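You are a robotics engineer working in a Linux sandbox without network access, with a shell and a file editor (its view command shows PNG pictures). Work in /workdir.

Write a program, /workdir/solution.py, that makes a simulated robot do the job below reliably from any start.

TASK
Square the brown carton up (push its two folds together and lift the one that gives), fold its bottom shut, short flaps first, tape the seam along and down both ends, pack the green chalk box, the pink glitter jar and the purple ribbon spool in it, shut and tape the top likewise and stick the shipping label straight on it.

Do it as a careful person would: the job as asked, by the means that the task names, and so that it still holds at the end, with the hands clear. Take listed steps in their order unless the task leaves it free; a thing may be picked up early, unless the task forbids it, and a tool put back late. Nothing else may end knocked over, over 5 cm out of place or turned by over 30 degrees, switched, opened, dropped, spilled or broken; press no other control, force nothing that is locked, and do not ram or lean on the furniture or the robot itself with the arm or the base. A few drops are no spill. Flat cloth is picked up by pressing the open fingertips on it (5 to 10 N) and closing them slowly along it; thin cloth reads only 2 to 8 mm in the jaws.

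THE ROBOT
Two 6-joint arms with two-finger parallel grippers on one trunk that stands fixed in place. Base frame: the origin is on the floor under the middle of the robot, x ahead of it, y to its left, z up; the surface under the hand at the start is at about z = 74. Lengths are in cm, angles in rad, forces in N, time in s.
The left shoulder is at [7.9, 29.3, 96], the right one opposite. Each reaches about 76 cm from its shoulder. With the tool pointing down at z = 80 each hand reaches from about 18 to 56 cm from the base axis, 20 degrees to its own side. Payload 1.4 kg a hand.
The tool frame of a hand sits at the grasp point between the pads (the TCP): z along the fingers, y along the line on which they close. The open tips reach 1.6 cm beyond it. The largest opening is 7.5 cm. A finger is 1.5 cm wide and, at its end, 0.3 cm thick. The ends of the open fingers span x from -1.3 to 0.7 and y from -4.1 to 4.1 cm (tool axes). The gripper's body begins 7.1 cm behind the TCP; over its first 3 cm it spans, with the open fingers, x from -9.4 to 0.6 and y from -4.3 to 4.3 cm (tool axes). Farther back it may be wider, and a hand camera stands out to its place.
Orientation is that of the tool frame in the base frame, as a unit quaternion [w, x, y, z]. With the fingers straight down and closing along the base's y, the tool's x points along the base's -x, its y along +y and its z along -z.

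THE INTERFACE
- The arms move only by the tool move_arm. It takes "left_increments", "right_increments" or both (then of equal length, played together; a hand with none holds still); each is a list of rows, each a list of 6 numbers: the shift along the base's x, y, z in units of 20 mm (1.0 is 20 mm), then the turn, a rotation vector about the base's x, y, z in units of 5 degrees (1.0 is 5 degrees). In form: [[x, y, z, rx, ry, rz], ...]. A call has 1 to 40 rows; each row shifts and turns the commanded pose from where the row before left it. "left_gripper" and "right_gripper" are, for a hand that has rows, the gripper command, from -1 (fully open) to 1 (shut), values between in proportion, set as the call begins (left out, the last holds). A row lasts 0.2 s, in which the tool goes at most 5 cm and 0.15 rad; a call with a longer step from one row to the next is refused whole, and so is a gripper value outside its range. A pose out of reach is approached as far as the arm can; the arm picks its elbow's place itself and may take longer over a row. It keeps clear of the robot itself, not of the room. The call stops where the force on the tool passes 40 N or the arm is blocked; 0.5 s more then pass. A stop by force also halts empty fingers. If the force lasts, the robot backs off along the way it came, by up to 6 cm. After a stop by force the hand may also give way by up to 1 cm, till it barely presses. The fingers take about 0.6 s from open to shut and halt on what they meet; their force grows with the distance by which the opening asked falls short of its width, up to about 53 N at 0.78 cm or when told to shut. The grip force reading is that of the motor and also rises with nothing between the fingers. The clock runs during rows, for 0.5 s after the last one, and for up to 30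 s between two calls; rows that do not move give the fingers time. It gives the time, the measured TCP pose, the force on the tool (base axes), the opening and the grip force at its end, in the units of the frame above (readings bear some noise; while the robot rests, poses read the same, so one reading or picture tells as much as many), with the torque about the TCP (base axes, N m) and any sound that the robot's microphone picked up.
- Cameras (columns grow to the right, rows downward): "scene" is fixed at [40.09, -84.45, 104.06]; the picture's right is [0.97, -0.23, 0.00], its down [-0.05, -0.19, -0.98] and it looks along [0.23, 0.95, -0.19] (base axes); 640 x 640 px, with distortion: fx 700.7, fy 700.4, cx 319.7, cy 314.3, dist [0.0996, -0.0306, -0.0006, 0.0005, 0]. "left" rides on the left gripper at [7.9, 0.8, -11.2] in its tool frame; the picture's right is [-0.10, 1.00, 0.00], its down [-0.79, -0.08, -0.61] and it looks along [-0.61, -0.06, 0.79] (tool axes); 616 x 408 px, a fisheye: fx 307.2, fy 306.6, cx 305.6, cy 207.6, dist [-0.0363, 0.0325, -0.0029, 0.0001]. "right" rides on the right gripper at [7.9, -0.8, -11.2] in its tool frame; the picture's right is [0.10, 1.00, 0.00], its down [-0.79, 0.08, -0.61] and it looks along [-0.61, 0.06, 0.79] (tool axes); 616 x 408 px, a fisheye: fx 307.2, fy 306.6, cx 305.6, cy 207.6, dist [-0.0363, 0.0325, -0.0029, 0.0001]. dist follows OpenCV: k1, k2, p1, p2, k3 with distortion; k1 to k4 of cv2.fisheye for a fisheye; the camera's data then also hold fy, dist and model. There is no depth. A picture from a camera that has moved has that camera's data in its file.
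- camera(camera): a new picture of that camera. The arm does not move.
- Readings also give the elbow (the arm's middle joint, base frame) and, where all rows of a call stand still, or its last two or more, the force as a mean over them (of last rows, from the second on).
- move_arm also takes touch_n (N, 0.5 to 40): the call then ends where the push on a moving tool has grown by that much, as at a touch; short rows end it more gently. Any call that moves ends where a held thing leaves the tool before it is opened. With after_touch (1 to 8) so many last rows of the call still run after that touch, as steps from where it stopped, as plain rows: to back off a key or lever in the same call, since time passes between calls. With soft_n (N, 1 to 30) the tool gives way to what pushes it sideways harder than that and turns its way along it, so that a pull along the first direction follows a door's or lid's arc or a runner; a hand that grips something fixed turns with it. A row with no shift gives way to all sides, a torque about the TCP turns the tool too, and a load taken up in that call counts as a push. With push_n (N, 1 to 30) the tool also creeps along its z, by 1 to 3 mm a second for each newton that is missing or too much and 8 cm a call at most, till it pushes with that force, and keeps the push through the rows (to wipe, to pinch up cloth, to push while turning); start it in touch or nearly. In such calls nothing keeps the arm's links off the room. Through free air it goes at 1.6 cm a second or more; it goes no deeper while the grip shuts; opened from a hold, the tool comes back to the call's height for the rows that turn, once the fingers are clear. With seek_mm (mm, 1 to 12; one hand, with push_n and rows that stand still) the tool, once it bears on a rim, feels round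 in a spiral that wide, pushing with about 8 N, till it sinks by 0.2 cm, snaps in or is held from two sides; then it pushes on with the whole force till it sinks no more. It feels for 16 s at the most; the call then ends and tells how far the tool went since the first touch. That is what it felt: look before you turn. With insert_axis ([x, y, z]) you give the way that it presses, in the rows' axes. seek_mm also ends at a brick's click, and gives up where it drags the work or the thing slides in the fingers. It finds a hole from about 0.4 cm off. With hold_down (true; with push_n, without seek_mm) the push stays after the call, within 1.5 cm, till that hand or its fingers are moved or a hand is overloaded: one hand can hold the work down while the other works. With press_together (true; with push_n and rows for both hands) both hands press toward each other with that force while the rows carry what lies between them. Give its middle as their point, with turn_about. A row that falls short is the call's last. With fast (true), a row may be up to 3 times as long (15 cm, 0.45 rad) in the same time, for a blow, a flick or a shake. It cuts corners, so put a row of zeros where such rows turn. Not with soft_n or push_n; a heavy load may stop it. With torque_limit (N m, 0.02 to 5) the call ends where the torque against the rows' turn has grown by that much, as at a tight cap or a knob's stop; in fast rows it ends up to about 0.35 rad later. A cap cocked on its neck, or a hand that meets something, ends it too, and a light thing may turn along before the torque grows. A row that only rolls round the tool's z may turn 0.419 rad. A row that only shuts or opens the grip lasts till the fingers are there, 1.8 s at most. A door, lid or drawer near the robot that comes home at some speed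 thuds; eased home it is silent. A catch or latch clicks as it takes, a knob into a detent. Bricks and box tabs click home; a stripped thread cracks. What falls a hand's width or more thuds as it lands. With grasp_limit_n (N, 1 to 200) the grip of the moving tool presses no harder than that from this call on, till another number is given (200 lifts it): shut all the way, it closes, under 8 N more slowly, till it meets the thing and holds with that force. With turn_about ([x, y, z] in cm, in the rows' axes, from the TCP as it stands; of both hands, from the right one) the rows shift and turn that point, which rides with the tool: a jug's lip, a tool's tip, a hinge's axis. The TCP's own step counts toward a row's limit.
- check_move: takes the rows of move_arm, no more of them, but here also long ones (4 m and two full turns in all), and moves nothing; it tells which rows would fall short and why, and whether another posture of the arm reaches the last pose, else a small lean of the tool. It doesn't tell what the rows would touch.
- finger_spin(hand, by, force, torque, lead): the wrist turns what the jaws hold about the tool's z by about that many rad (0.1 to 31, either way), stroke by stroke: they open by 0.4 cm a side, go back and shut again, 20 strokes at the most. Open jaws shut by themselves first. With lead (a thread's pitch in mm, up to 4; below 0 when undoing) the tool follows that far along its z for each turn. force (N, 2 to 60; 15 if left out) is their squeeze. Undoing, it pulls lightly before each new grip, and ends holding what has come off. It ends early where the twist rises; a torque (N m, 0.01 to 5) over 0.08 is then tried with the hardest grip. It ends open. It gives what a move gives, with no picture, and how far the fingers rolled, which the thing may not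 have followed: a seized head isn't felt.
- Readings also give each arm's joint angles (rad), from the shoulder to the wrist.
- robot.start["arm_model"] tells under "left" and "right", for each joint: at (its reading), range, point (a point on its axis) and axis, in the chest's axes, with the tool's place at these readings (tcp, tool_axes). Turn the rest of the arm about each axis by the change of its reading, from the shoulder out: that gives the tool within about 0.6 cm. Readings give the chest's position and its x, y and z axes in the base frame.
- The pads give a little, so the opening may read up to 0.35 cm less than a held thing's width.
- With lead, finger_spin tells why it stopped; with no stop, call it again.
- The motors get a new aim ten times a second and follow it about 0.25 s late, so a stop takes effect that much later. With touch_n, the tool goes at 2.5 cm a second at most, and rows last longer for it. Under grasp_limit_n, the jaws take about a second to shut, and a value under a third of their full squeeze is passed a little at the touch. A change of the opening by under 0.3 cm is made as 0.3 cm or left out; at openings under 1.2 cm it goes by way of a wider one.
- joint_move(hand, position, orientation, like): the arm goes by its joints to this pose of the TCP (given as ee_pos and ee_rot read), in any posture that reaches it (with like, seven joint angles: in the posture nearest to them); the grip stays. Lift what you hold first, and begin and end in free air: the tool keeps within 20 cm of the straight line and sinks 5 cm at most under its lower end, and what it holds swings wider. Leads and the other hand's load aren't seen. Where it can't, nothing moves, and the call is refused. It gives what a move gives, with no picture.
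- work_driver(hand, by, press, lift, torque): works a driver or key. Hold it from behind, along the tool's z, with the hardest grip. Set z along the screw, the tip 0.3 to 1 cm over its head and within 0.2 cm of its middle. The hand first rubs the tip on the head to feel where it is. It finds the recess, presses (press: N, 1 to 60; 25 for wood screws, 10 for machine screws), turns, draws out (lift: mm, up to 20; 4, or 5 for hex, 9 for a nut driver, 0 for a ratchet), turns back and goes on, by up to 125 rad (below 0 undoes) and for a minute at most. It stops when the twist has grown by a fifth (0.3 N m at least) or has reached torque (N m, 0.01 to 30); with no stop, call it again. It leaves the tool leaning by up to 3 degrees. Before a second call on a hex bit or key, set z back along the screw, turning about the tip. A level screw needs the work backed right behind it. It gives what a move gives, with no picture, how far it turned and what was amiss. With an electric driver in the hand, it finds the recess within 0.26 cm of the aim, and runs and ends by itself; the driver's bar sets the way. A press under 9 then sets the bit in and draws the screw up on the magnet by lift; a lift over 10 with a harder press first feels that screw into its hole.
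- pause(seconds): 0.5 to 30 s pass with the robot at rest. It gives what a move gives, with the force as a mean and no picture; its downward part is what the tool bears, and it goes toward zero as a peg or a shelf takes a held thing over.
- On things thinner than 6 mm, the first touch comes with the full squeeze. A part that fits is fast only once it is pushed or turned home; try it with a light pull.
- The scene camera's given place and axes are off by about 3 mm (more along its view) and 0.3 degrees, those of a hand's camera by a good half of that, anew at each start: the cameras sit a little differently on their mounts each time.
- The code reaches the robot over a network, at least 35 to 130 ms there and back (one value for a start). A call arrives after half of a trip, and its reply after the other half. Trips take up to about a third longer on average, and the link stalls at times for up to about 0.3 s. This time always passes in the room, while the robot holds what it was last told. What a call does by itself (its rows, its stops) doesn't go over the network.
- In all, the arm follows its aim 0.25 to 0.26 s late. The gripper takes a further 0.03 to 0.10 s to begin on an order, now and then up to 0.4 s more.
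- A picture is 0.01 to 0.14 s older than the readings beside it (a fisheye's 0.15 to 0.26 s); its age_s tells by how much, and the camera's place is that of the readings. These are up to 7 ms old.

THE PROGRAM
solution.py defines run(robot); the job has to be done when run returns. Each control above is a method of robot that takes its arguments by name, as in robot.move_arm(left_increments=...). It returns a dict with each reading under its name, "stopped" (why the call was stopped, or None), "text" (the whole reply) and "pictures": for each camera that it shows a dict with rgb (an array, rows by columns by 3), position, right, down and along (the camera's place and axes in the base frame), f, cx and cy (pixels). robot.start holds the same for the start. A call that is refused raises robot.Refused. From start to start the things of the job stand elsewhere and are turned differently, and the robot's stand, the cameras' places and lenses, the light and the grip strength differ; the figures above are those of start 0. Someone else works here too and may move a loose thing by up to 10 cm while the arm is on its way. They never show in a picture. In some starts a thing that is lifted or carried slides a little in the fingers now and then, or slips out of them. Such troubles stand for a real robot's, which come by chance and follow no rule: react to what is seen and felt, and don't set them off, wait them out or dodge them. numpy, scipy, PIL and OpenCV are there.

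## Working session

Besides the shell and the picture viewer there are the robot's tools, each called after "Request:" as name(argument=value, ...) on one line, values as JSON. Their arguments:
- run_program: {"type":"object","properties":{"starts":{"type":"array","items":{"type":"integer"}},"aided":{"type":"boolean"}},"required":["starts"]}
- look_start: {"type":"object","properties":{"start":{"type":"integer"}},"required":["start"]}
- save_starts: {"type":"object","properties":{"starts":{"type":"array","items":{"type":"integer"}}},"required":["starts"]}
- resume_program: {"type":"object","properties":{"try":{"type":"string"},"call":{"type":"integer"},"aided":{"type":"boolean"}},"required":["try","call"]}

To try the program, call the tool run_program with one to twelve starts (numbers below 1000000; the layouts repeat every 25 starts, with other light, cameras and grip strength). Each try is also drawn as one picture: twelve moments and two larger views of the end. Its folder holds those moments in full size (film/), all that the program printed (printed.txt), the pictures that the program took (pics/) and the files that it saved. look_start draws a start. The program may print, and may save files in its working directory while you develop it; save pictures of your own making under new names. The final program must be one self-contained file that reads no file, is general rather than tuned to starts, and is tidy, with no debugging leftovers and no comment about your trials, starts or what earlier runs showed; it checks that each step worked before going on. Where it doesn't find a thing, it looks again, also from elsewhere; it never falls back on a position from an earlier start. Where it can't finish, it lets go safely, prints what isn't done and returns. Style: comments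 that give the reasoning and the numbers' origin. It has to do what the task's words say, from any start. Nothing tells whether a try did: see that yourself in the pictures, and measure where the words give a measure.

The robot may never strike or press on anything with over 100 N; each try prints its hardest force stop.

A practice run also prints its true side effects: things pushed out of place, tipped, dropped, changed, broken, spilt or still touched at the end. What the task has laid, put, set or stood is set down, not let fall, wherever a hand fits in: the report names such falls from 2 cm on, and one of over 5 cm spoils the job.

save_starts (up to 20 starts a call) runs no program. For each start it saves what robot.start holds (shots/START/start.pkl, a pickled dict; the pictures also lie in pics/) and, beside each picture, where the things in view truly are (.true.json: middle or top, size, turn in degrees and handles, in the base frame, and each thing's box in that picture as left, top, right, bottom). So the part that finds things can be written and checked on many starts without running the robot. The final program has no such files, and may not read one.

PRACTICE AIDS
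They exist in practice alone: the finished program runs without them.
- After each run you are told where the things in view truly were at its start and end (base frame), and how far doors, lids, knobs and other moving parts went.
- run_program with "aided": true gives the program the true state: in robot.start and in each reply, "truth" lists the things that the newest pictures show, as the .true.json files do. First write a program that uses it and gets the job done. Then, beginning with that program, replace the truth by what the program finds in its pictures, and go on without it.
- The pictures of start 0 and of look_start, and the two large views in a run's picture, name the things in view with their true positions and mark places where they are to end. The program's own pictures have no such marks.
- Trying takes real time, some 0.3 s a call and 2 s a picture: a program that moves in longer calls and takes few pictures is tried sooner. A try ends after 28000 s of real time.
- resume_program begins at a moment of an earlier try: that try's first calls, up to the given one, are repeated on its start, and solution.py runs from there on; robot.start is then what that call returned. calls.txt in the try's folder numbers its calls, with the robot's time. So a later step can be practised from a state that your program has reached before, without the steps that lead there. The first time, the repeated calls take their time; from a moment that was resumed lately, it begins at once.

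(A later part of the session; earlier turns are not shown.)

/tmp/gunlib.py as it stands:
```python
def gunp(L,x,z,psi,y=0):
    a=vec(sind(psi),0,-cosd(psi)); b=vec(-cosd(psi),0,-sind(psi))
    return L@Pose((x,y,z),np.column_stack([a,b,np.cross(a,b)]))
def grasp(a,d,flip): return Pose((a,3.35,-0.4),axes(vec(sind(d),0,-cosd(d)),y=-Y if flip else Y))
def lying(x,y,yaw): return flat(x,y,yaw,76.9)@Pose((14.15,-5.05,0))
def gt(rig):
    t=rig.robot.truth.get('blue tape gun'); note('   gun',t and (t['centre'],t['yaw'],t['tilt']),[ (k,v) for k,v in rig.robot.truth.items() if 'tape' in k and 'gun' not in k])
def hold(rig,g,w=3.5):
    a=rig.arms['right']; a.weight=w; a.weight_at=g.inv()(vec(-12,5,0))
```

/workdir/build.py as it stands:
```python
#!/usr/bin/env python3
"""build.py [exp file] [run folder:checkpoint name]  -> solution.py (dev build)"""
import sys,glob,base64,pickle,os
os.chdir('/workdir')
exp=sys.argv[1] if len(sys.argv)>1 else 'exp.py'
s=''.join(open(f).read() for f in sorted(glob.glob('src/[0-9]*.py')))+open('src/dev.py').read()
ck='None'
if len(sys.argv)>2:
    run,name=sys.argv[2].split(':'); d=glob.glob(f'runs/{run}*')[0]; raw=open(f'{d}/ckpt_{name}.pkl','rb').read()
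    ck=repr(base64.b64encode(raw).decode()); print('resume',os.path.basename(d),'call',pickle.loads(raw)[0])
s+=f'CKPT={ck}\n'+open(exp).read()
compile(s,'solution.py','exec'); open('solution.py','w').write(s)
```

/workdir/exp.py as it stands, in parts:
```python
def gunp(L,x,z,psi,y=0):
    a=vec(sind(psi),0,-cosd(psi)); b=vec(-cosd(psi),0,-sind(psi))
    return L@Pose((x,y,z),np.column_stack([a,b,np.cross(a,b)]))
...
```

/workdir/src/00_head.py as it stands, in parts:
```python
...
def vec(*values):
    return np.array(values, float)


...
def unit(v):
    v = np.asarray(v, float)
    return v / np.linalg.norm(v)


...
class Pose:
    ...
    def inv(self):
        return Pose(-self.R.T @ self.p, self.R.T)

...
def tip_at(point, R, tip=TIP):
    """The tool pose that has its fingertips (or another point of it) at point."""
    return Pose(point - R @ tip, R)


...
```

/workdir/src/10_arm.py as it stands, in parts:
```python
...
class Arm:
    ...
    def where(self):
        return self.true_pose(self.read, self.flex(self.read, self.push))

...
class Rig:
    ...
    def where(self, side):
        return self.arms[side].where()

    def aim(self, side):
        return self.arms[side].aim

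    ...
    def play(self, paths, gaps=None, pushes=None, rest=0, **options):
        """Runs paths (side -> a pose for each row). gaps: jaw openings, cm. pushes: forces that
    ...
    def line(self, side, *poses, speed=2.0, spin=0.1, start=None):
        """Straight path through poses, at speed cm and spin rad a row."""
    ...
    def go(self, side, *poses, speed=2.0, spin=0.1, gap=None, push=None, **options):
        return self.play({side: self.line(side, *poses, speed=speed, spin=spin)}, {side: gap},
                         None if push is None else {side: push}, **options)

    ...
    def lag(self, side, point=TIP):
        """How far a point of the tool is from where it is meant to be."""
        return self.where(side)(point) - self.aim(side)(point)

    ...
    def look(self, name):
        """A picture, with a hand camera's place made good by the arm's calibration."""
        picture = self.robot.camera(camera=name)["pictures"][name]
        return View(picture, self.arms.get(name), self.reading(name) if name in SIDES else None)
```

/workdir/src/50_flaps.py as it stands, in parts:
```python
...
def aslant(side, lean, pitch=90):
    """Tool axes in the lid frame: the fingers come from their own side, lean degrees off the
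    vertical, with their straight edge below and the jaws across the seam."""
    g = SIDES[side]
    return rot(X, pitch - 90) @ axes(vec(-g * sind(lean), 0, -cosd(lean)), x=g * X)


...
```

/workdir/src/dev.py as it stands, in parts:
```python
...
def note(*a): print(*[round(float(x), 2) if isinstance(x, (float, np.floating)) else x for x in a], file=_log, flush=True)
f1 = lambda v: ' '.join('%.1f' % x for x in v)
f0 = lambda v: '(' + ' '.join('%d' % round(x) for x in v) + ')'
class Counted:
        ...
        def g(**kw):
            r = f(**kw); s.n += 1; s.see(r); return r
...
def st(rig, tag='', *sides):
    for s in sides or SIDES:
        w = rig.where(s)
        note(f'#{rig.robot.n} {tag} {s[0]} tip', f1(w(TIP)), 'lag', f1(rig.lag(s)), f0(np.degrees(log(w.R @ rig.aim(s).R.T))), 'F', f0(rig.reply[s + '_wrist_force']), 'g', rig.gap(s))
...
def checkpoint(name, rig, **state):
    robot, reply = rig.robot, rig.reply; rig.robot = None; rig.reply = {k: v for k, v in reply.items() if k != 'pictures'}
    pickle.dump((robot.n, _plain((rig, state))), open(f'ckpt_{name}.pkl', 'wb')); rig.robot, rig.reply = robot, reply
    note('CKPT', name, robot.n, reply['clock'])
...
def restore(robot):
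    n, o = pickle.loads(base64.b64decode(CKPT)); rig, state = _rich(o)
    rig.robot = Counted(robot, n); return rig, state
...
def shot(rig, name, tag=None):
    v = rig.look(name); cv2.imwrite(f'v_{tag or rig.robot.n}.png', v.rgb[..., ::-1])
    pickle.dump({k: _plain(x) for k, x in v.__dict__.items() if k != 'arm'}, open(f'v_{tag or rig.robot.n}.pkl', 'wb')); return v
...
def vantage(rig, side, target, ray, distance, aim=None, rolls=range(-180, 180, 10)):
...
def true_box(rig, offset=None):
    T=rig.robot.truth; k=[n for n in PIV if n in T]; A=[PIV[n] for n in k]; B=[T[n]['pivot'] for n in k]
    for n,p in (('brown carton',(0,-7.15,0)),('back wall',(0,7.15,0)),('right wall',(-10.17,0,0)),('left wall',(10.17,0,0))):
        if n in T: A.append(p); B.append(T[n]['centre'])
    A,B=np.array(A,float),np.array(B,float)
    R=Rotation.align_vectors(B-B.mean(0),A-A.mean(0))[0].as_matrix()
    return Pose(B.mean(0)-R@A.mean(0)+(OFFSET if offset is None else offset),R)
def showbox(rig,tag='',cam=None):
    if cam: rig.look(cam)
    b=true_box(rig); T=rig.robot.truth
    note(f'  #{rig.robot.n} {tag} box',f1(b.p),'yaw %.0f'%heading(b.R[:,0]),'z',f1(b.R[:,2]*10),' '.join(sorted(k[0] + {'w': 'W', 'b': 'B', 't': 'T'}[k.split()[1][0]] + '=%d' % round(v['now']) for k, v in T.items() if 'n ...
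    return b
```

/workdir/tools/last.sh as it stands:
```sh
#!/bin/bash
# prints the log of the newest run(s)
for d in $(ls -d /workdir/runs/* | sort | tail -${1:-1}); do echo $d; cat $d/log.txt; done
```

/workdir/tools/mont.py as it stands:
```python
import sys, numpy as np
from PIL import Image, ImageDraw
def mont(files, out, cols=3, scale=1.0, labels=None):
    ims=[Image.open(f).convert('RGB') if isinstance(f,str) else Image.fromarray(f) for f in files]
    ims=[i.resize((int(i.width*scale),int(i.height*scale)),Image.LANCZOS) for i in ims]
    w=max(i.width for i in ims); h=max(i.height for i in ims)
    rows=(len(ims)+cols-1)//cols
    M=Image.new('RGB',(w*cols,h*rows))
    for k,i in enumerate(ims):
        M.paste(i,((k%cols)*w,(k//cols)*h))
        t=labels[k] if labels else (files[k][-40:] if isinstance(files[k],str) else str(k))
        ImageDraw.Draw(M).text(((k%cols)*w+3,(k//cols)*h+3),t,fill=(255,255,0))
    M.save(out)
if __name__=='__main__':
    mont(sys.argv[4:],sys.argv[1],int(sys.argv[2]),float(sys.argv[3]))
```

```bash
cd /workdir; tools/last.sh; d=$(ls -d runs/* | tail -1); python3 tools/mont.py view/a.png 3 0.7 $d/v_*.png
```

```text
/workdir/runs/036_start8
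#173 h l tip 45.7 -3.8 92.2 lag 1.1 0.0 0.8 (-1 -4 2) F (-4 2 12) g 5.45
  #173  box 44.6 -8.8 86.1 yaw 91 z -0.0 -0.0 -10.0 bB=91 fB=91 fT=0 lB=99 rB=98 rT=0 rW=91
#174 touch at -11.9 0.3 -5.1 lag -0.7 0.3 -0.6 F (-4 3 -5)
  #174  box 44.6 -8.8 86.1 yaw 91 z -0.0 -0.0 -10.0 bB=91 fB=91 fT=0 lB=99 rB=98 rT=0 rW=91
#175 press at -11.8 0.3 -5.1 lag -0.2 0.3 -0.6 F (0 -3 -4)
  #175  box 44.7 -8.8 86.1 yaw 91 z -0.0 -0.0 -10.0 bB=91 fB=91 fT=0 lB=99 rB=98 rT=0 rW=91
  SOUND 177 ['rip']
#177 up at -11.6 0.4 -3.1 lag -0.0 0.4 -1.1 F (-3 0 -7)
  #177  box 44.7 -8.8 86.1 yaw 91 z 0.0 0.0 -10.0 bB=91 bT=2 fB=91 lB=99 lT=6 rB=98 rW=91
  SOUND 178 ['rip']
#178 up at -10.9 -0.3 -0.1 lag 0.6 -0.3 -0.1 F (-5 1 -4)
  #178  box 44.7 -8.8 86.1 yaw 91 z 0.0 0.0 -10.0 bB=91 bT=2 fB=91 lB=99 lT=6 rB=98 rW=91
#180 round at -8.2 -0.7 0.5 lag 3.0 -0.7 -0.3 F (-3 2 -1)
  #180  box 44.7 -8.8 86.1 yaw 91 z 0.0 0.0 -10.0 bB=91 bT=2 fB=91 lB=99 lT=6 rB=98 rW=91
  SOUND 181 ['rip']
#181 top at -8.1 -0.7 0.7 lag 2.3 -0.7 -0.5 F (-2 2 1)
  #181  box 44.7 -8.8 86.1 yaw 91 z 0.0 0.0 -10.0 bB=91 bT=2 fB=91 lB=99 lT=6 rB=98 rW=91
  SOUND 182 ['rip']
#182 top at -6.8 -0.4 0.7 lag 0.7 -0.4 -0.5 F (-6 0 4)
  #182  box 44.7 -8.8 86.1 yaw 91 z 0.0 0.0 -10.0 bB=91 bT=2 fB=91 lB=99 lT=6 rB=98 rW=91
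CKPT ontop 183 374.0
  STOP 184 row 1 (row 1: the arm would meet the other arm; short by 4.0 cm and 0.122 rad)
  SOUND 185 ['rip']
  #185  box 44.4 -6.4 86.1 yaw 95 z 0.0 0.0 -10.0 bB=91 bT=0 fB=91 fT=0 lB=99 lT=6 rB=98
  SOUND 186 ['snap']
#187 mid at 2.0 0.3 -2.8 lag 2.0 0.3 -4.0 F (-4 2 -4)
  #187  box 43.2 5.9 86.1 yaw 99 z 0.0 0.0 -10.0 bB=91 bT=1 fB=91 lB=99 lT=6 rB=98 rW=91
  STOP 190 row 21 (row 21: the arm would meet the other arm; short by 0.4 cm and 0.0 rad)
#190 end at 9.6 0.3 -2.0 lag 0.0 0.0 0.0 F (-15 5 -3)
  #190  box 41.0 12.7 86.2 yaw 95 z 0.0 -0.0 -10.0 bB=91 bT=1 fB=91 lB=99 lT=7 rB=98 rW=91
   gun ([43.2, 7.8, 103.2], -91.0, 91) []
CKPT end 192 387.6
```

View /workdir/view/a.png

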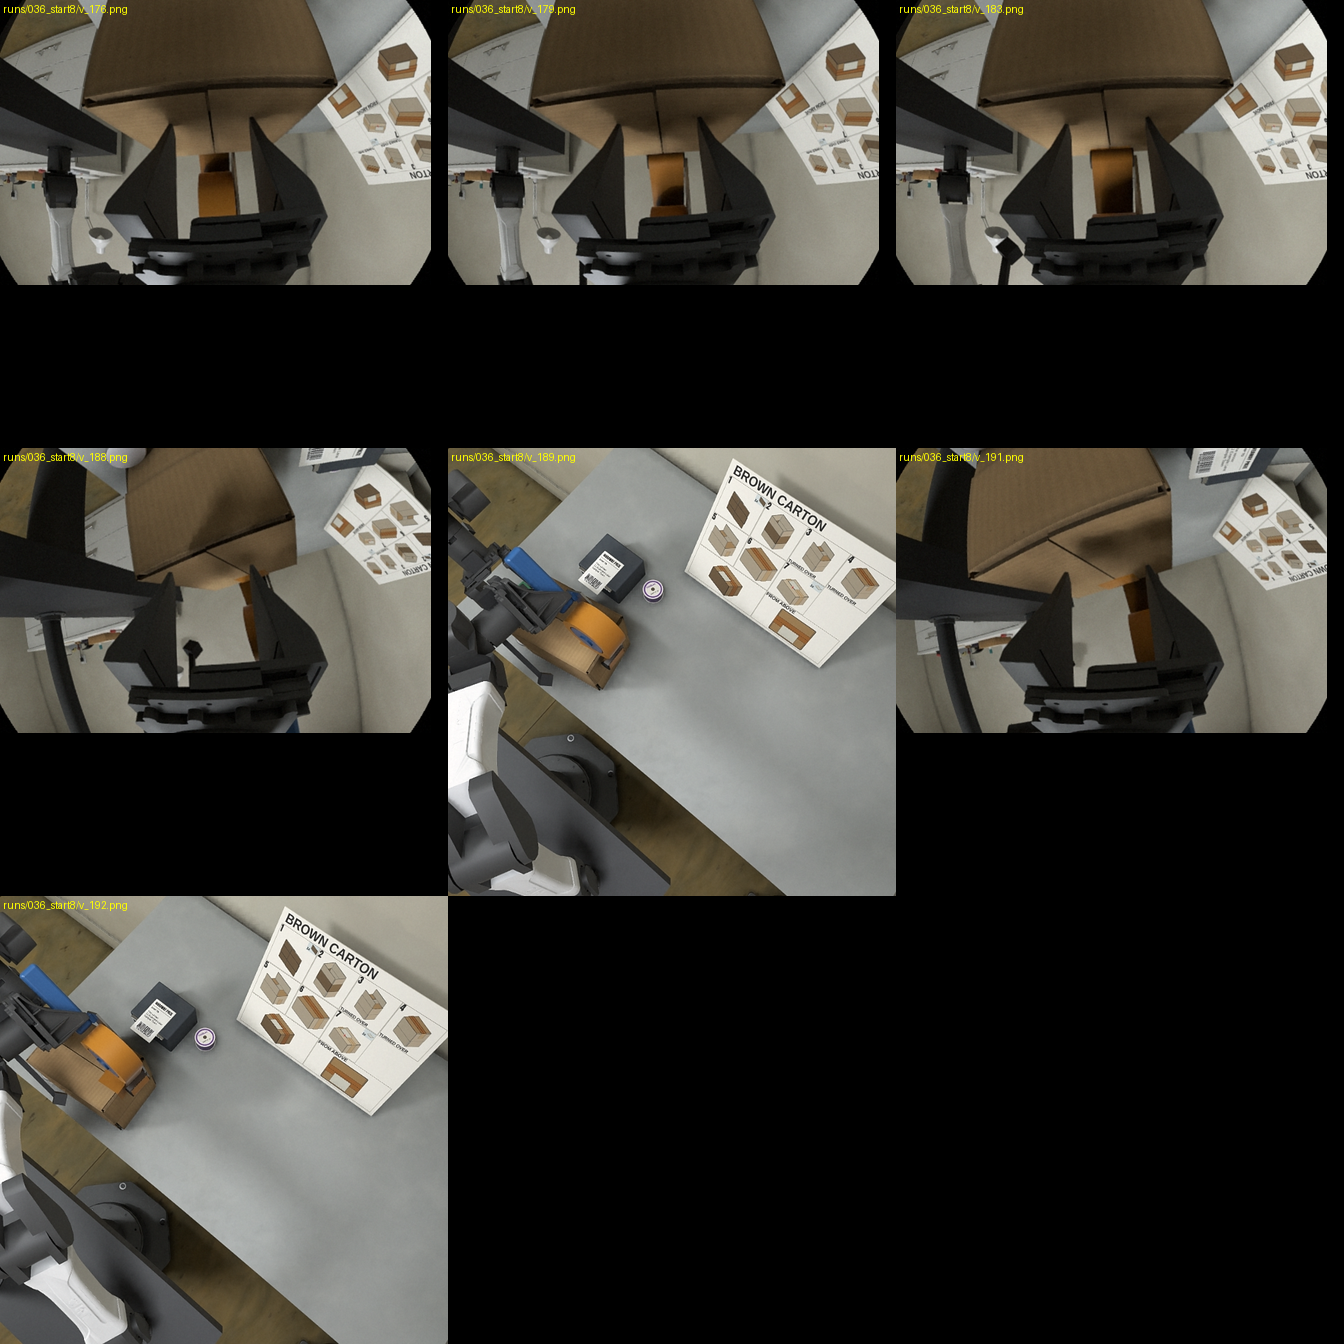

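```bash
cd /workdir
cp /tmp/gunlib.py tools/gunlib.py
cat /tmp/gunlib.py > exp.py; cat >> exp.py <<'EOF'
def run(robot):
    rig,S=restore(robot); r='right'; l='left'; arm=rig.arms[r]; g=S['g']; L=S['L']
    rig.look('scene')
    H=lambda x,z,lean=55: L@tip_at(vec(x,0.5,z),aslant(l,lean,96))
    rig.go(l,H(5,3,45),push=(0,0,0),speed=0.7); rig.go(l,H(7.5,3)); rig.go(l,H(7.5,0),push=-12*Z,speed=0.5,rest=1); st(rig,'h',l); showbox(rig)
    arm.push_at=RP=g.inv()(vec(0,0,0))
    def mv(x,z,psi,F,tag='',pic=False,speed=0.5):
        rig.go(r,gunp(L,x,z,psi)@g,speed=speed,spin=0.06,push=L.R@vec(F[0],0,F[1]),rest=2 if pic else 0)
        w=L.inv()@rig.where(r)@g.inv()
        note(f'#{rig.robot.n}',tag,'at',f1(w.p),'psi %.0f'%np.degrees(np.arctan2(w.R[0,0],-w.R[2,0])),'lag',f1(rig.lag(r,RP)@L.R),'F',f0(rig.reply['right_wrist_force']@L.R)); showbox(rig)
        if pic: shot(rig,'left')
    mv(-11.2,-4.5,-20,(0,0),'touch')
    mv(-11.55,-4.5,-20,(4,0),'press')
    mv(-11.55,-1,-20,(3,2),'up')
    mv(-11.2,0.85,-20,(1,0),'round')
    mv(-10,1.0,-20,(2,-4),'top')
    mv(-8,1.0,-20,(2,-8),'top')
    mv(-6,1.0,-20,(2,-8),'top')
    mv(-4,1.0,-20,(2,-8),'top',True)
    checkpoint('ontop',rig,g=g,L=L)
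    rig.go(l,H(7.5,0.5),push=(0,0,0)); rig.go(l,H(10,2),H(22,3,70),speed=1); showbox(rig)
    checkpoint('free',rig,g=g,L=L)
    mv(-2,1.0,-25,(2,-12),'mid')
    mv(1,1.0,-25,(2,-12),'mid')
    mv(4,1.0,-25,(2,-12),'mid',True)
    mv(7,1.0,-25,(2,-12),'mid',True); shot(rig,'scene')
EOF
./build.py exp.py 035:gun
```

```text
resume 035_start8 call 171
```

Request:
resume_program(try="035_start8", call=171, aided=true)

```text
start 8: the program ran to its end; ended at 390 s after 22 calls; force stops 0; side effects: prize tape gun is still touched; picture: runs/037_start8/film.png
truly, at the start (base frame, cm): brown carton middle [47.0, -15.0, 74.2], turned -90.0 degrees; green chalk box middle [43.2, 24.5, 75.2], turned 86.0 degrees; brown carton inside top [42.5, -15.0, 81.3], turned -90.0 degrees; pink glitter jar middle [36.2, 15.4, 75.8], turned -156.0 degrees; purple ribbon spool middle [64.9, 1.5, 75.4], turned -24.0 degrees; shipping label middle [58.8, 12.5, 81.5], turned -90.0 degrees; brown carton left bottom flap middle [38.8, -12.0, 74.8], turned to 0.0 degrees (shut 90.0, open 0.0); brown carton front bottom flap middle [38.4, -15.0, 74.2], turned to 0.0 degrees (shut 90.0, open 0.0); brown carton left wall middle [47.0, -12.0, 74.8], turned to 2.0 degrees (shut 90.0, open 0.0); brown carton back bottom flap middle [38.4, -29.0, 75.1], turned to 0.0 degrees (shut 90.0, open 0.0); brown carton back wall middle [47.0, -29.0, 75.1], turned to 178.0 degrees (shut 90.0, open 0.0); brown carton left top flap middle [55.2, -12.0, 74.8], turned to 0.0 degrees (shut 90.0, open 0.0); label feeder middle [62.1, 12.5, 77.7], turned -90.0 degrees; brown carton front top flap middle [55.6, -15.0, 74.2], turned to 0.0 degrees (shut 90.0, open 0.0); brown carton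 back top flap middle [55.6, -29.0, 75.1], turned to 0.0 degrees (shut 90.0, open 0.0)
truly, at the end (base frame, cm): brown carton middle [36.5, -5.2, 88.0], turned -88.0 degrees; green chalk box middle [43.2, 24.5, 75.2], turned 86.0 degrees; brown carton inside top [43.7, -4.0, 92.4], turned -88.0 degrees; pink glitter jar middle [36.2, 15.4, 75.8], turned -156.0 degrees; purple ribbon spool middle [64.9, 1.5, 75.4], turned -24.0 degrees; shipping label middle [58.8, 12.5, 81.5], turned -90.0 degrees; blue tape gun middle [43.5, 3.8, 107.1], turned -76.0 degrees; brown carton left bottom flap middle [43.4, 2.4, 90.5], turned to 99.0 degrees (shut 90.0, open 0.0); brown carton left wall middle [43.4, 4.9, 85.7], turned to 89.6 degrees (shut 90.0, open 0.0); brown carton front bottom flap middle [40.1, -4.0, 92.9], turned to 90.9 degrees (shut 90.0, open 0.0); brown carton back bottom flap middle [47.3, -3.8, 92.9], turned to 90.7 degrees (shut 90.0, open 0.0); brown carton left top flap middle [43.4, 2.6, 77.8], turned to 6.3 degrees (shut 90.0, open 0.0); brown carton back wall middle [50.9, -4.8, 88.0], turned to 90.4 degrees (shut 90.0, open 0.0); brown carton right bottom flap middle [43.9, -10.5, 93.6], turned to 97.9 degrees (shut 90.0, open 0.0); label feeder middle [62.1, 12.5, 77.7], turned -90.0 degrees; brown carton front top flap middle [36.6, -7.2, 79.6], turned to 0.3 degrees (shut 90.0, open 0.0)
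truly, parts that move: brown carton left bottom flap turns from 90 (shut) to 0 (open) degrees: 0 at the start, 0 to 99 on the way, 99 at the end; brown carton front bottom flap turns from 90 (shut) to 0 (open) degrees: 0 at the start, 0 to 90.9 on the way, 90.9 at the end; brown carton left wall turns from 90 (shut) to 0 (open) degrees: 2 at the start, 2 to 90.9 on the way, 89.6 at the end; brown carton back bottom flap turns from 90 (shut) to 0 (open) degrees: 0 at the start, 0 to 90.9 on the way, 90.7 at the end; brown carton back wall turns from 90 (shut) to 0 (open) degrees: 178 at the start, 89.1 to 178 on the way, 90.4 at the end; brown carton left top flap turns from 90 (shut) to 0 (open) degrees: 0 at the start, 0 to 6.3 on the way, 6.3 at the end; brown carton front top flap turns from 90 (shut) to 0 (open) degrees: 0 at the start, 0 to 1.3 on the way, 0.3 at the end; brown carton back top flap turns from 90 (shut) to 0 (open) degrees: 0 at the start, 0 to 1.5 on the way, 1.3 at the end
```

```bash
cd /workdir; tools/last.sh | sed 's/bB=\([0-9]*\).*fB=\([0-9]*\).*/\1 \2/'; d=$(ls -d runs/* | tail -1); python3 tools/mont.py view/a.png 4 0.5 $d/v_*.png
```

```text
/workdir/runs/037_start8
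#175 h l tip 45.9 -1.4 92.2 lag 1.9 -0.1 0.8 (-1 -6 1) F (1 -1 14) g 5.5
  #175  box 44.4 -8.5 86.1 yaw 92 z 0.0 0.0 -10.0 91 90
#176 touch at -11.8 0.4 -5.3 psi -21 lag -0.6 0.4 -0.8 F (-3 2 -4)
  #176  box 44.4 -8.5 86.1 yaw 92 z 0.0 0.0 -10.0 91 91
#177 press at -11.0 0.0 -4.9 psi -19 lag 0.6 0.0 -0.4 F (-2 -1 -5)
  #177  box 44.6 -8.1 86.5 yaw 92 z 0.0 -0.3 -10.0 91 91
#178 up at -9.8 -1.1 0.1 psi -17 lag 1.7 -1.1 1.1 F (-1 0 -7)
  #178  box 44.7 -8.5 86.1 yaw 92 z 0.0 0.0 -10.0 91 91
#179 round at -10.2 -0.1 0.6 psi -19 lag 1.0 -0.1 -0.2 F (-2 1 -6)
  #179  box 44.7 -8.5 86.1 yaw 92 z 0.0 0.0 -10.0 91 91
  SOUND 180 ['rip']
#180 top at -8.2 -0.2 0.5 psi -18 lag 1.8 -0.2 -0.5 F (-4 3 -2)
  #180  box 44.7 -8.5 86.1 yaw 92 z 0.0 0.0 -10.0 91 91
  SOUND 181 ['rip']
#181 top at -6.2 -0.4 0.7 psi -17 lag 1.8 -0.4 -0.3 F (-2 1 4)
  #181  box 44.6 -8.5 86.1 yaw 92 z -0.0 0.0 -10.0 91 91
  SOUND 182 ['rip']
#182 top at -3.9 -0.5 0.7 psi -17 lag 2.1 -0.5 -0.3 F (-3 2 2)
  #182  box 44.6 -8.5 86.1 yaw 92 z -0.0 0.0 -10.0 91 91
  SOUND 183 ['rip']
#183 top at -1.7 -0.5 0.7 psi -16 lag 2.3 -0.5 -0.3 F (-3 3 2)
  #183  box 44.6 -8.5 86.1 yaw 92 z -0.0 0.0 -10.0 91 91
CKPT ontop 184 376.9
  #186  box 44.6 -8.5 86.1 yaw 92 z 0.0 0.0 -10.0 91 91
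CKPT free 186 381.7
  SOUND 187 ['rip']
#187 mid at 1.4 -1.0 1.0 psi -19 lag 3.4 -1.0 -0.0 F (-4 2 6)
  #187  box 44.6 -8.5 86.1 yaw 92 z 0.0 0.0 -10.0 91 91
  SOUND 188 ['rip']
#188 mid at 4.1 -0.8 1.0 psi -20 lag 3.1 -0.8 -0.0 F (0 -2 9)
  #188  box 44.6 -8.5 86.1 yaw 92 z -0.0 0.0 -10.0 91 91
  SOUND 189 ['rip']
#189 mid at 7.3 -0.9 1.0 psi -19 lag 3.3 -0.9 0.0 F (-4 1 6)
  #189  box 44.6 -8.5 86.1 yaw 92 z -0.0 0.0 -10.0 91 91
  SOUND 191 ['rip']
#191 mid at 13.1 -0.8 0.8 psi -14 lag 6.1 -0.8 -0.2 F (-1 2 5)
  #191  box 44.5 -5.5 88.0 yaw 92 z 0.1 -2.2 -9.7 91 91
```

View /workdir/view/a.png

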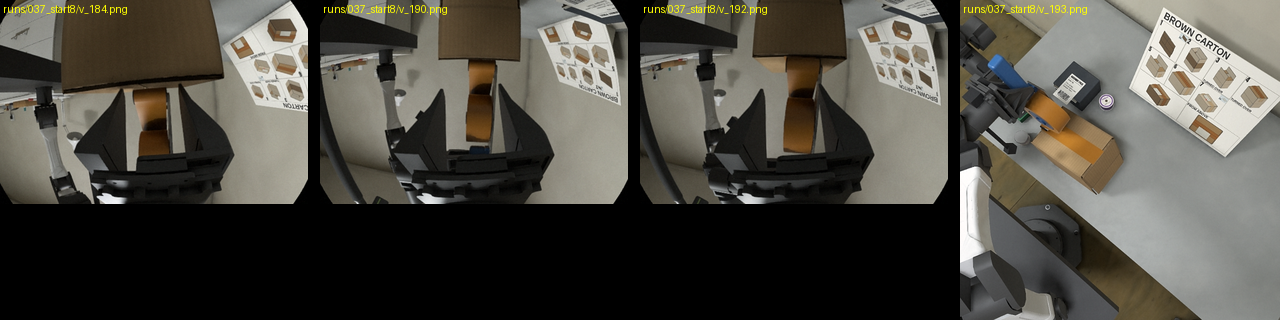

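```bash
cd /workdir
cat >> tools/gunlib.py <<'EOF'
def mover(rig,L,g):
    r='right'; rig.arms[r].push_at=RP=g.inv()(vec(0,0,0))
    def mv(x,z,psi,F,tag='',pic=False,speed=0.5,y=0):
        rig.go(r,gunp(L,x,z,psi,y)@g,speed=speed,spin=0.05,push=L.R@vec(F[0],0,F[1]),rest=2 if pic else 0)
        w=L.inv()@rig.where(r)@g.inv(); b=L.inv()@true_box(rig)
        note(f'#{rig.robot.n}',tag,(x,z,psi),'at',f1(w.p),'psi %.0f'%np.degrees(np.arctan2(w.R[0,0],-w.R[2,0])),'F',f0(rig.reply['right_wrist_force']@L.R),'box',f1(b.p),'tilt',f0(b.R[:2,2]*57))
        if pic: shot(rig,'left')
    return mv
EOF
cat tools/gunlib.py > exp.py; cat >> exp.py <<'EOF'
def run(robot):
    rig,S=restore(robot); r='right'; l='left'; arm=rig.arms[r]; g=S['g']; L=S['L']
    rig.look('scene'); mv=mover(rig,L,g)
    q=vantage(rig,'left',L(vec(10,0,-2)),vec(-0.25,-1,0.05),30,aim=unit((-0.3,0,1))); note(q.p,q.R); rig.play({l:rig.line(l,rig.aim(l)+(0,10,0),q)},{l:7.5},rest=2)
    mv(-1,0.6,-30,(0.5,-4)); mv(3,0.6,-40,(0.5,-4)); mv(8,0.6,-50,(0.5,-4),pic=True)
    checkpoint('far',rig,g=g,L=L)
    mv(10.3,0.9,-55,(0.5,-1)); mv(11.3,0.5,-60,(0,0)); mv(11.4,-1,-60,(0,-0.5),pic=True); mv(11.3,-3,-60,(0,-0.5)); mv(11.3,-5,-60,(0,-0.5),pic=True)
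    for psi in (-50,-40,-30,-20): mv(11.3,-5,psi,(0,-0.5))
    mv(14,-5,-20,(0,0),pic=True); mv(16,5,-20,(0,0),pic=True); shot(rig,'scene')
EOF
./build.py exp.py 037:free
```

```text
resume 037_start8 call 186
```

Request:
resume_program(try="037_start8", call=186, aided=true)

```text
start 8: the program ran to its end; ended at 422 s after 22 calls; force stops 0; side effects: prize tape gun is still touched; picture: runs/038_start8/film.png
truly, at the start (base frame, cm): brown carton middle [47.0, -15.0, 74.2], turned -90.0 degrees; green chalk box middle [43.2, 24.5, 75.2], turned 86.0 degrees; brown carton inside top [42.5, -15.0, 81.3], turned -90.0 degrees; pink glitter jar middle [36.2, 15.4, 75.8], turned -156.0 degrees; purple ribbon spool middle [64.9, 1.5, 75.4], turned -24.0 degrees; shipping label middle [58.8, 12.5, 81.5], turned -90.0 degrees; brown carton left bottom flap middle [38.8, -12.0, 74.8], turned to 0.0 degrees (shut 90.0, open 0.0); brown carton front bottom flap middle [38.4, -15.0, 74.2], turned to 0.0 degrees (shut 90.0, open 0.0); brown carton left wall middle [47.0, -12.0, 74.8], turned to 2.0 degrees (shut 90.0, open 0.0); brown carton back bottom flap middle [38.4, -29.0, 75.1], turned to 0.0 degrees (shut 90.0, open 0.0); brown carton back wall middle [47.0, -29.0, 75.1], turned to 178.0 degrees (shut 90.0, open 0.0); brown carton left top flap middle [55.2, -12.0, 74.8], turned to 0.0 degrees (shut 90.0, open 0.0); label feeder middle [62.1, 12.5, 77.7], turned -90.0 degrees; brown carton front top flap middle [55.6, -15.0, 74.2], turned to 0.0 degrees (shut 90.0, open 0.0); brown carton back top flap middle [55.6, -29.0, 75.1], turned to 0.0 degrees (shut 90.0, open 0.0)
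truly, at the end (base frame, cm): brown carton middle [36.6, -9.6, 86.1], turned -87.0 degrees; green chalk box middle [43.2, 24.5, 75.2], turned 86.0 degrees; brown carton inside top [43.8, -9.3, 90.6], turned -87.0 degrees; pink glitter jar middle [36.2, 15.4, 75.8], turned -156.0 degrees; purple ribbon spool middle [64.9, 1.5, 75.4], turned -24.0 degrees; shipping label middle [58.8, 12.5, 81.5], turned -90.0 degrees; blue tape gun middle [43.1, 8.1, 111.8], turned -86.0 degrees; brown carton left wall middle [43.3, 0.9, 86.1], turned to 89.6 degrees (shut 90.0, open 0.0); brown carton left top flap middle [43.3, 0.5, 77.9], turned to 6.2 degrees (shut 90.0, open 0.0); brown carton left bottom flap middle [43.4, -2.7, 90.3], turned to 98.8 degrees (shut 90.0, open 0.0); label feeder middle [62.1, 12.5, 77.7], turned -90.0 degrees; brown carton front bottom flap middle [40.2, -9.5, 91.2], turned to 90.9 degrees (shut 90.0, open 0.0); brown carton back bottom flap middle [47.4, -9.2, 91.2], turned to 90.6 degrees (shut 90.0, open 0.0); brown carton front top flap middle [36.7, -9.6, 77.5], turned to 0.5 degrees (shut 90.0, open 0.0); brown carton back wall middle [51.0, -9.0, 86.1], turned to 90.4 degrees (shut 90.0, open 0.0); brown carton back top flap middle [50.9, -9.0, 77.5], turned to 1.0 degrees (shut 90.0, open 0.0)
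truly, parts that move: brown carton left bottom flap turns from 90 (shut) to 0 (open) degrees: 0 at the start, 0 to 99 on the way, 98.8 at the end; brown carton front bottom flap turns from 90 (shut) to 0 (open) degrees: 0 at the start, 0 to 90.9 on the way, 90.9 at the end; brown carton left wall turns from 90 (shut) to 0 (open) degrees: 2 at the start, 2 to 90.9 on the way, 89.6 at the end; brown carton back bottom flap turns from 90 (shut) to 0 (open) degrees: 0 at the start, 0 to 90.9 on the way, 90.6 at the end; brown carton back wall turns from 90 (shut) to 0 (open) degrees: 178 at the start, 89.1 to 178 on the way, 90.4 at the end; brown carton left top flap turns from 90 (shut) to 0 (open) degrees: 0 at the start, 0 to 6.3 on the way, 6.2 at the end; brown carton front top flap turns from 90 (shut) to 0 (open) degrees: 0 at the start, 0 to 1.3 on the way, 0.5 at the end; brown carton back top flap turns from 90 (shut) to 0 (open) degrees: 0 at the start, 0 to 1.5 on the way, 1 at the end
```

```bash
cd /workdir; tools/last.sh; d=$(ls -d runs/* | tail -1); python3 tools/mont.py view/a.png 3 0.66 $d/v_*.png
```

```text
/workdir/runs/038_start8
!! no vantage left [44.52  1.23 89.4 ] [-0.25 -1.    0.05] -0.33
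[44.62 18.77 89.84] [[ 0.96  0.29  0.03]
 [ 0.04 -0.03 -1.  ]
 [-0.29  0.96 -0.04]]
  !! margin 187 left -1.02 [-0.2   0.68  1.73  1.51  0.19 -3.07]
  STOP 188 row 18 (row 18: joint 6 at its end (1 is at the shoulder); short by 0.5 cm and 0.14 rad)
  SOUND 188 ['rip']
#189  (-1, 0.6, -30) at -0.2 -0.4 0.6 psi -29 F (-5 3 -2) box 0.3 0.0 -5.3 tilt (0 0)
  SOUND 190 ['rip, rip']
#190  (3, 0.6, -40) at 3.0 -0.1 0.6 psi -40 F (-5 2 0) box 0.3 0.1 -5.3 tilt (0 0)
  SOUND 191 ['rip, rip']
#191  (8, 0.6, -50) at 7.9 -0.1 0.7 psi -51 F (-6 2 0) box 0.3 0.1 -5.3 tilt (0 0)
CKPT far 192 397.0
  SOUND 193 ['rip']
#193  (10.3, 0.9, -55) at 10.9 -0.2 0.1 psi -54 F (-12 4 -5) box 0.3 0.0 -5.3 tilt (0 0)
#194  (11.3, 0.5, -60) at 11.0 -0.1 0.5 psi -61 F (-5 2 -3) box 0.3 0.0 -5.3 tilt (0 0)
#195  (11.4, -1, -60) at 11.5 -0.2 -1.4 psi -60 F (-1 0 -2) box 0.2 0.0 -5.3 tilt (0 0)
#197  (11.3, -3, -60) at 11.4 -0.1 -3.5 psi -59 F (-5 2 -2) box 0.2 0.1 -5.3 tilt (0 0)
#198  (11.3, -5, -60) at 12.0 -0.3 -4.6 psi -57 F (1 1 -1) box 0.2 0.1 -5.3 tilt (0 0)
#200  (11.3, -5, -50) at 11.4 -0.0 -6.0 psi -50 F (8 -4 -6) box 0.1 0.1 -5.3 tilt (0 0)
#201  (11.3, -5, -40) at 11.1 0.1 -6.0 psi -41 F (6 -4 -5) box -0.1 0.0 -5.3 tilt (0 0)
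#202  (11.3, -5, -30) at 11.6 -0.1 -5.9 psi -30 F (5 -2 -7) box -0.3 0.1 -5.3 tilt (0 0)
#203  (11.3, -5, -20) at 11.7 -0.0 -5.6 psi -20 F (0 0 -3) box -1.0 0.0 -5.3 tilt (0 0)
#204  (14, -5, -20) at 13.7 0.1 -5.3 psi -21 F (-4 0 -4) box -1.0 0.1 -5.3 tilt (0 0)
  SOUND 206 ['snap']
#206  (16, 5, -20) at 15.9 -0.1 4.7 psi -20 F (-5 2 -6) box -1.0 0.1 -5.3 tilt (0 0)
```

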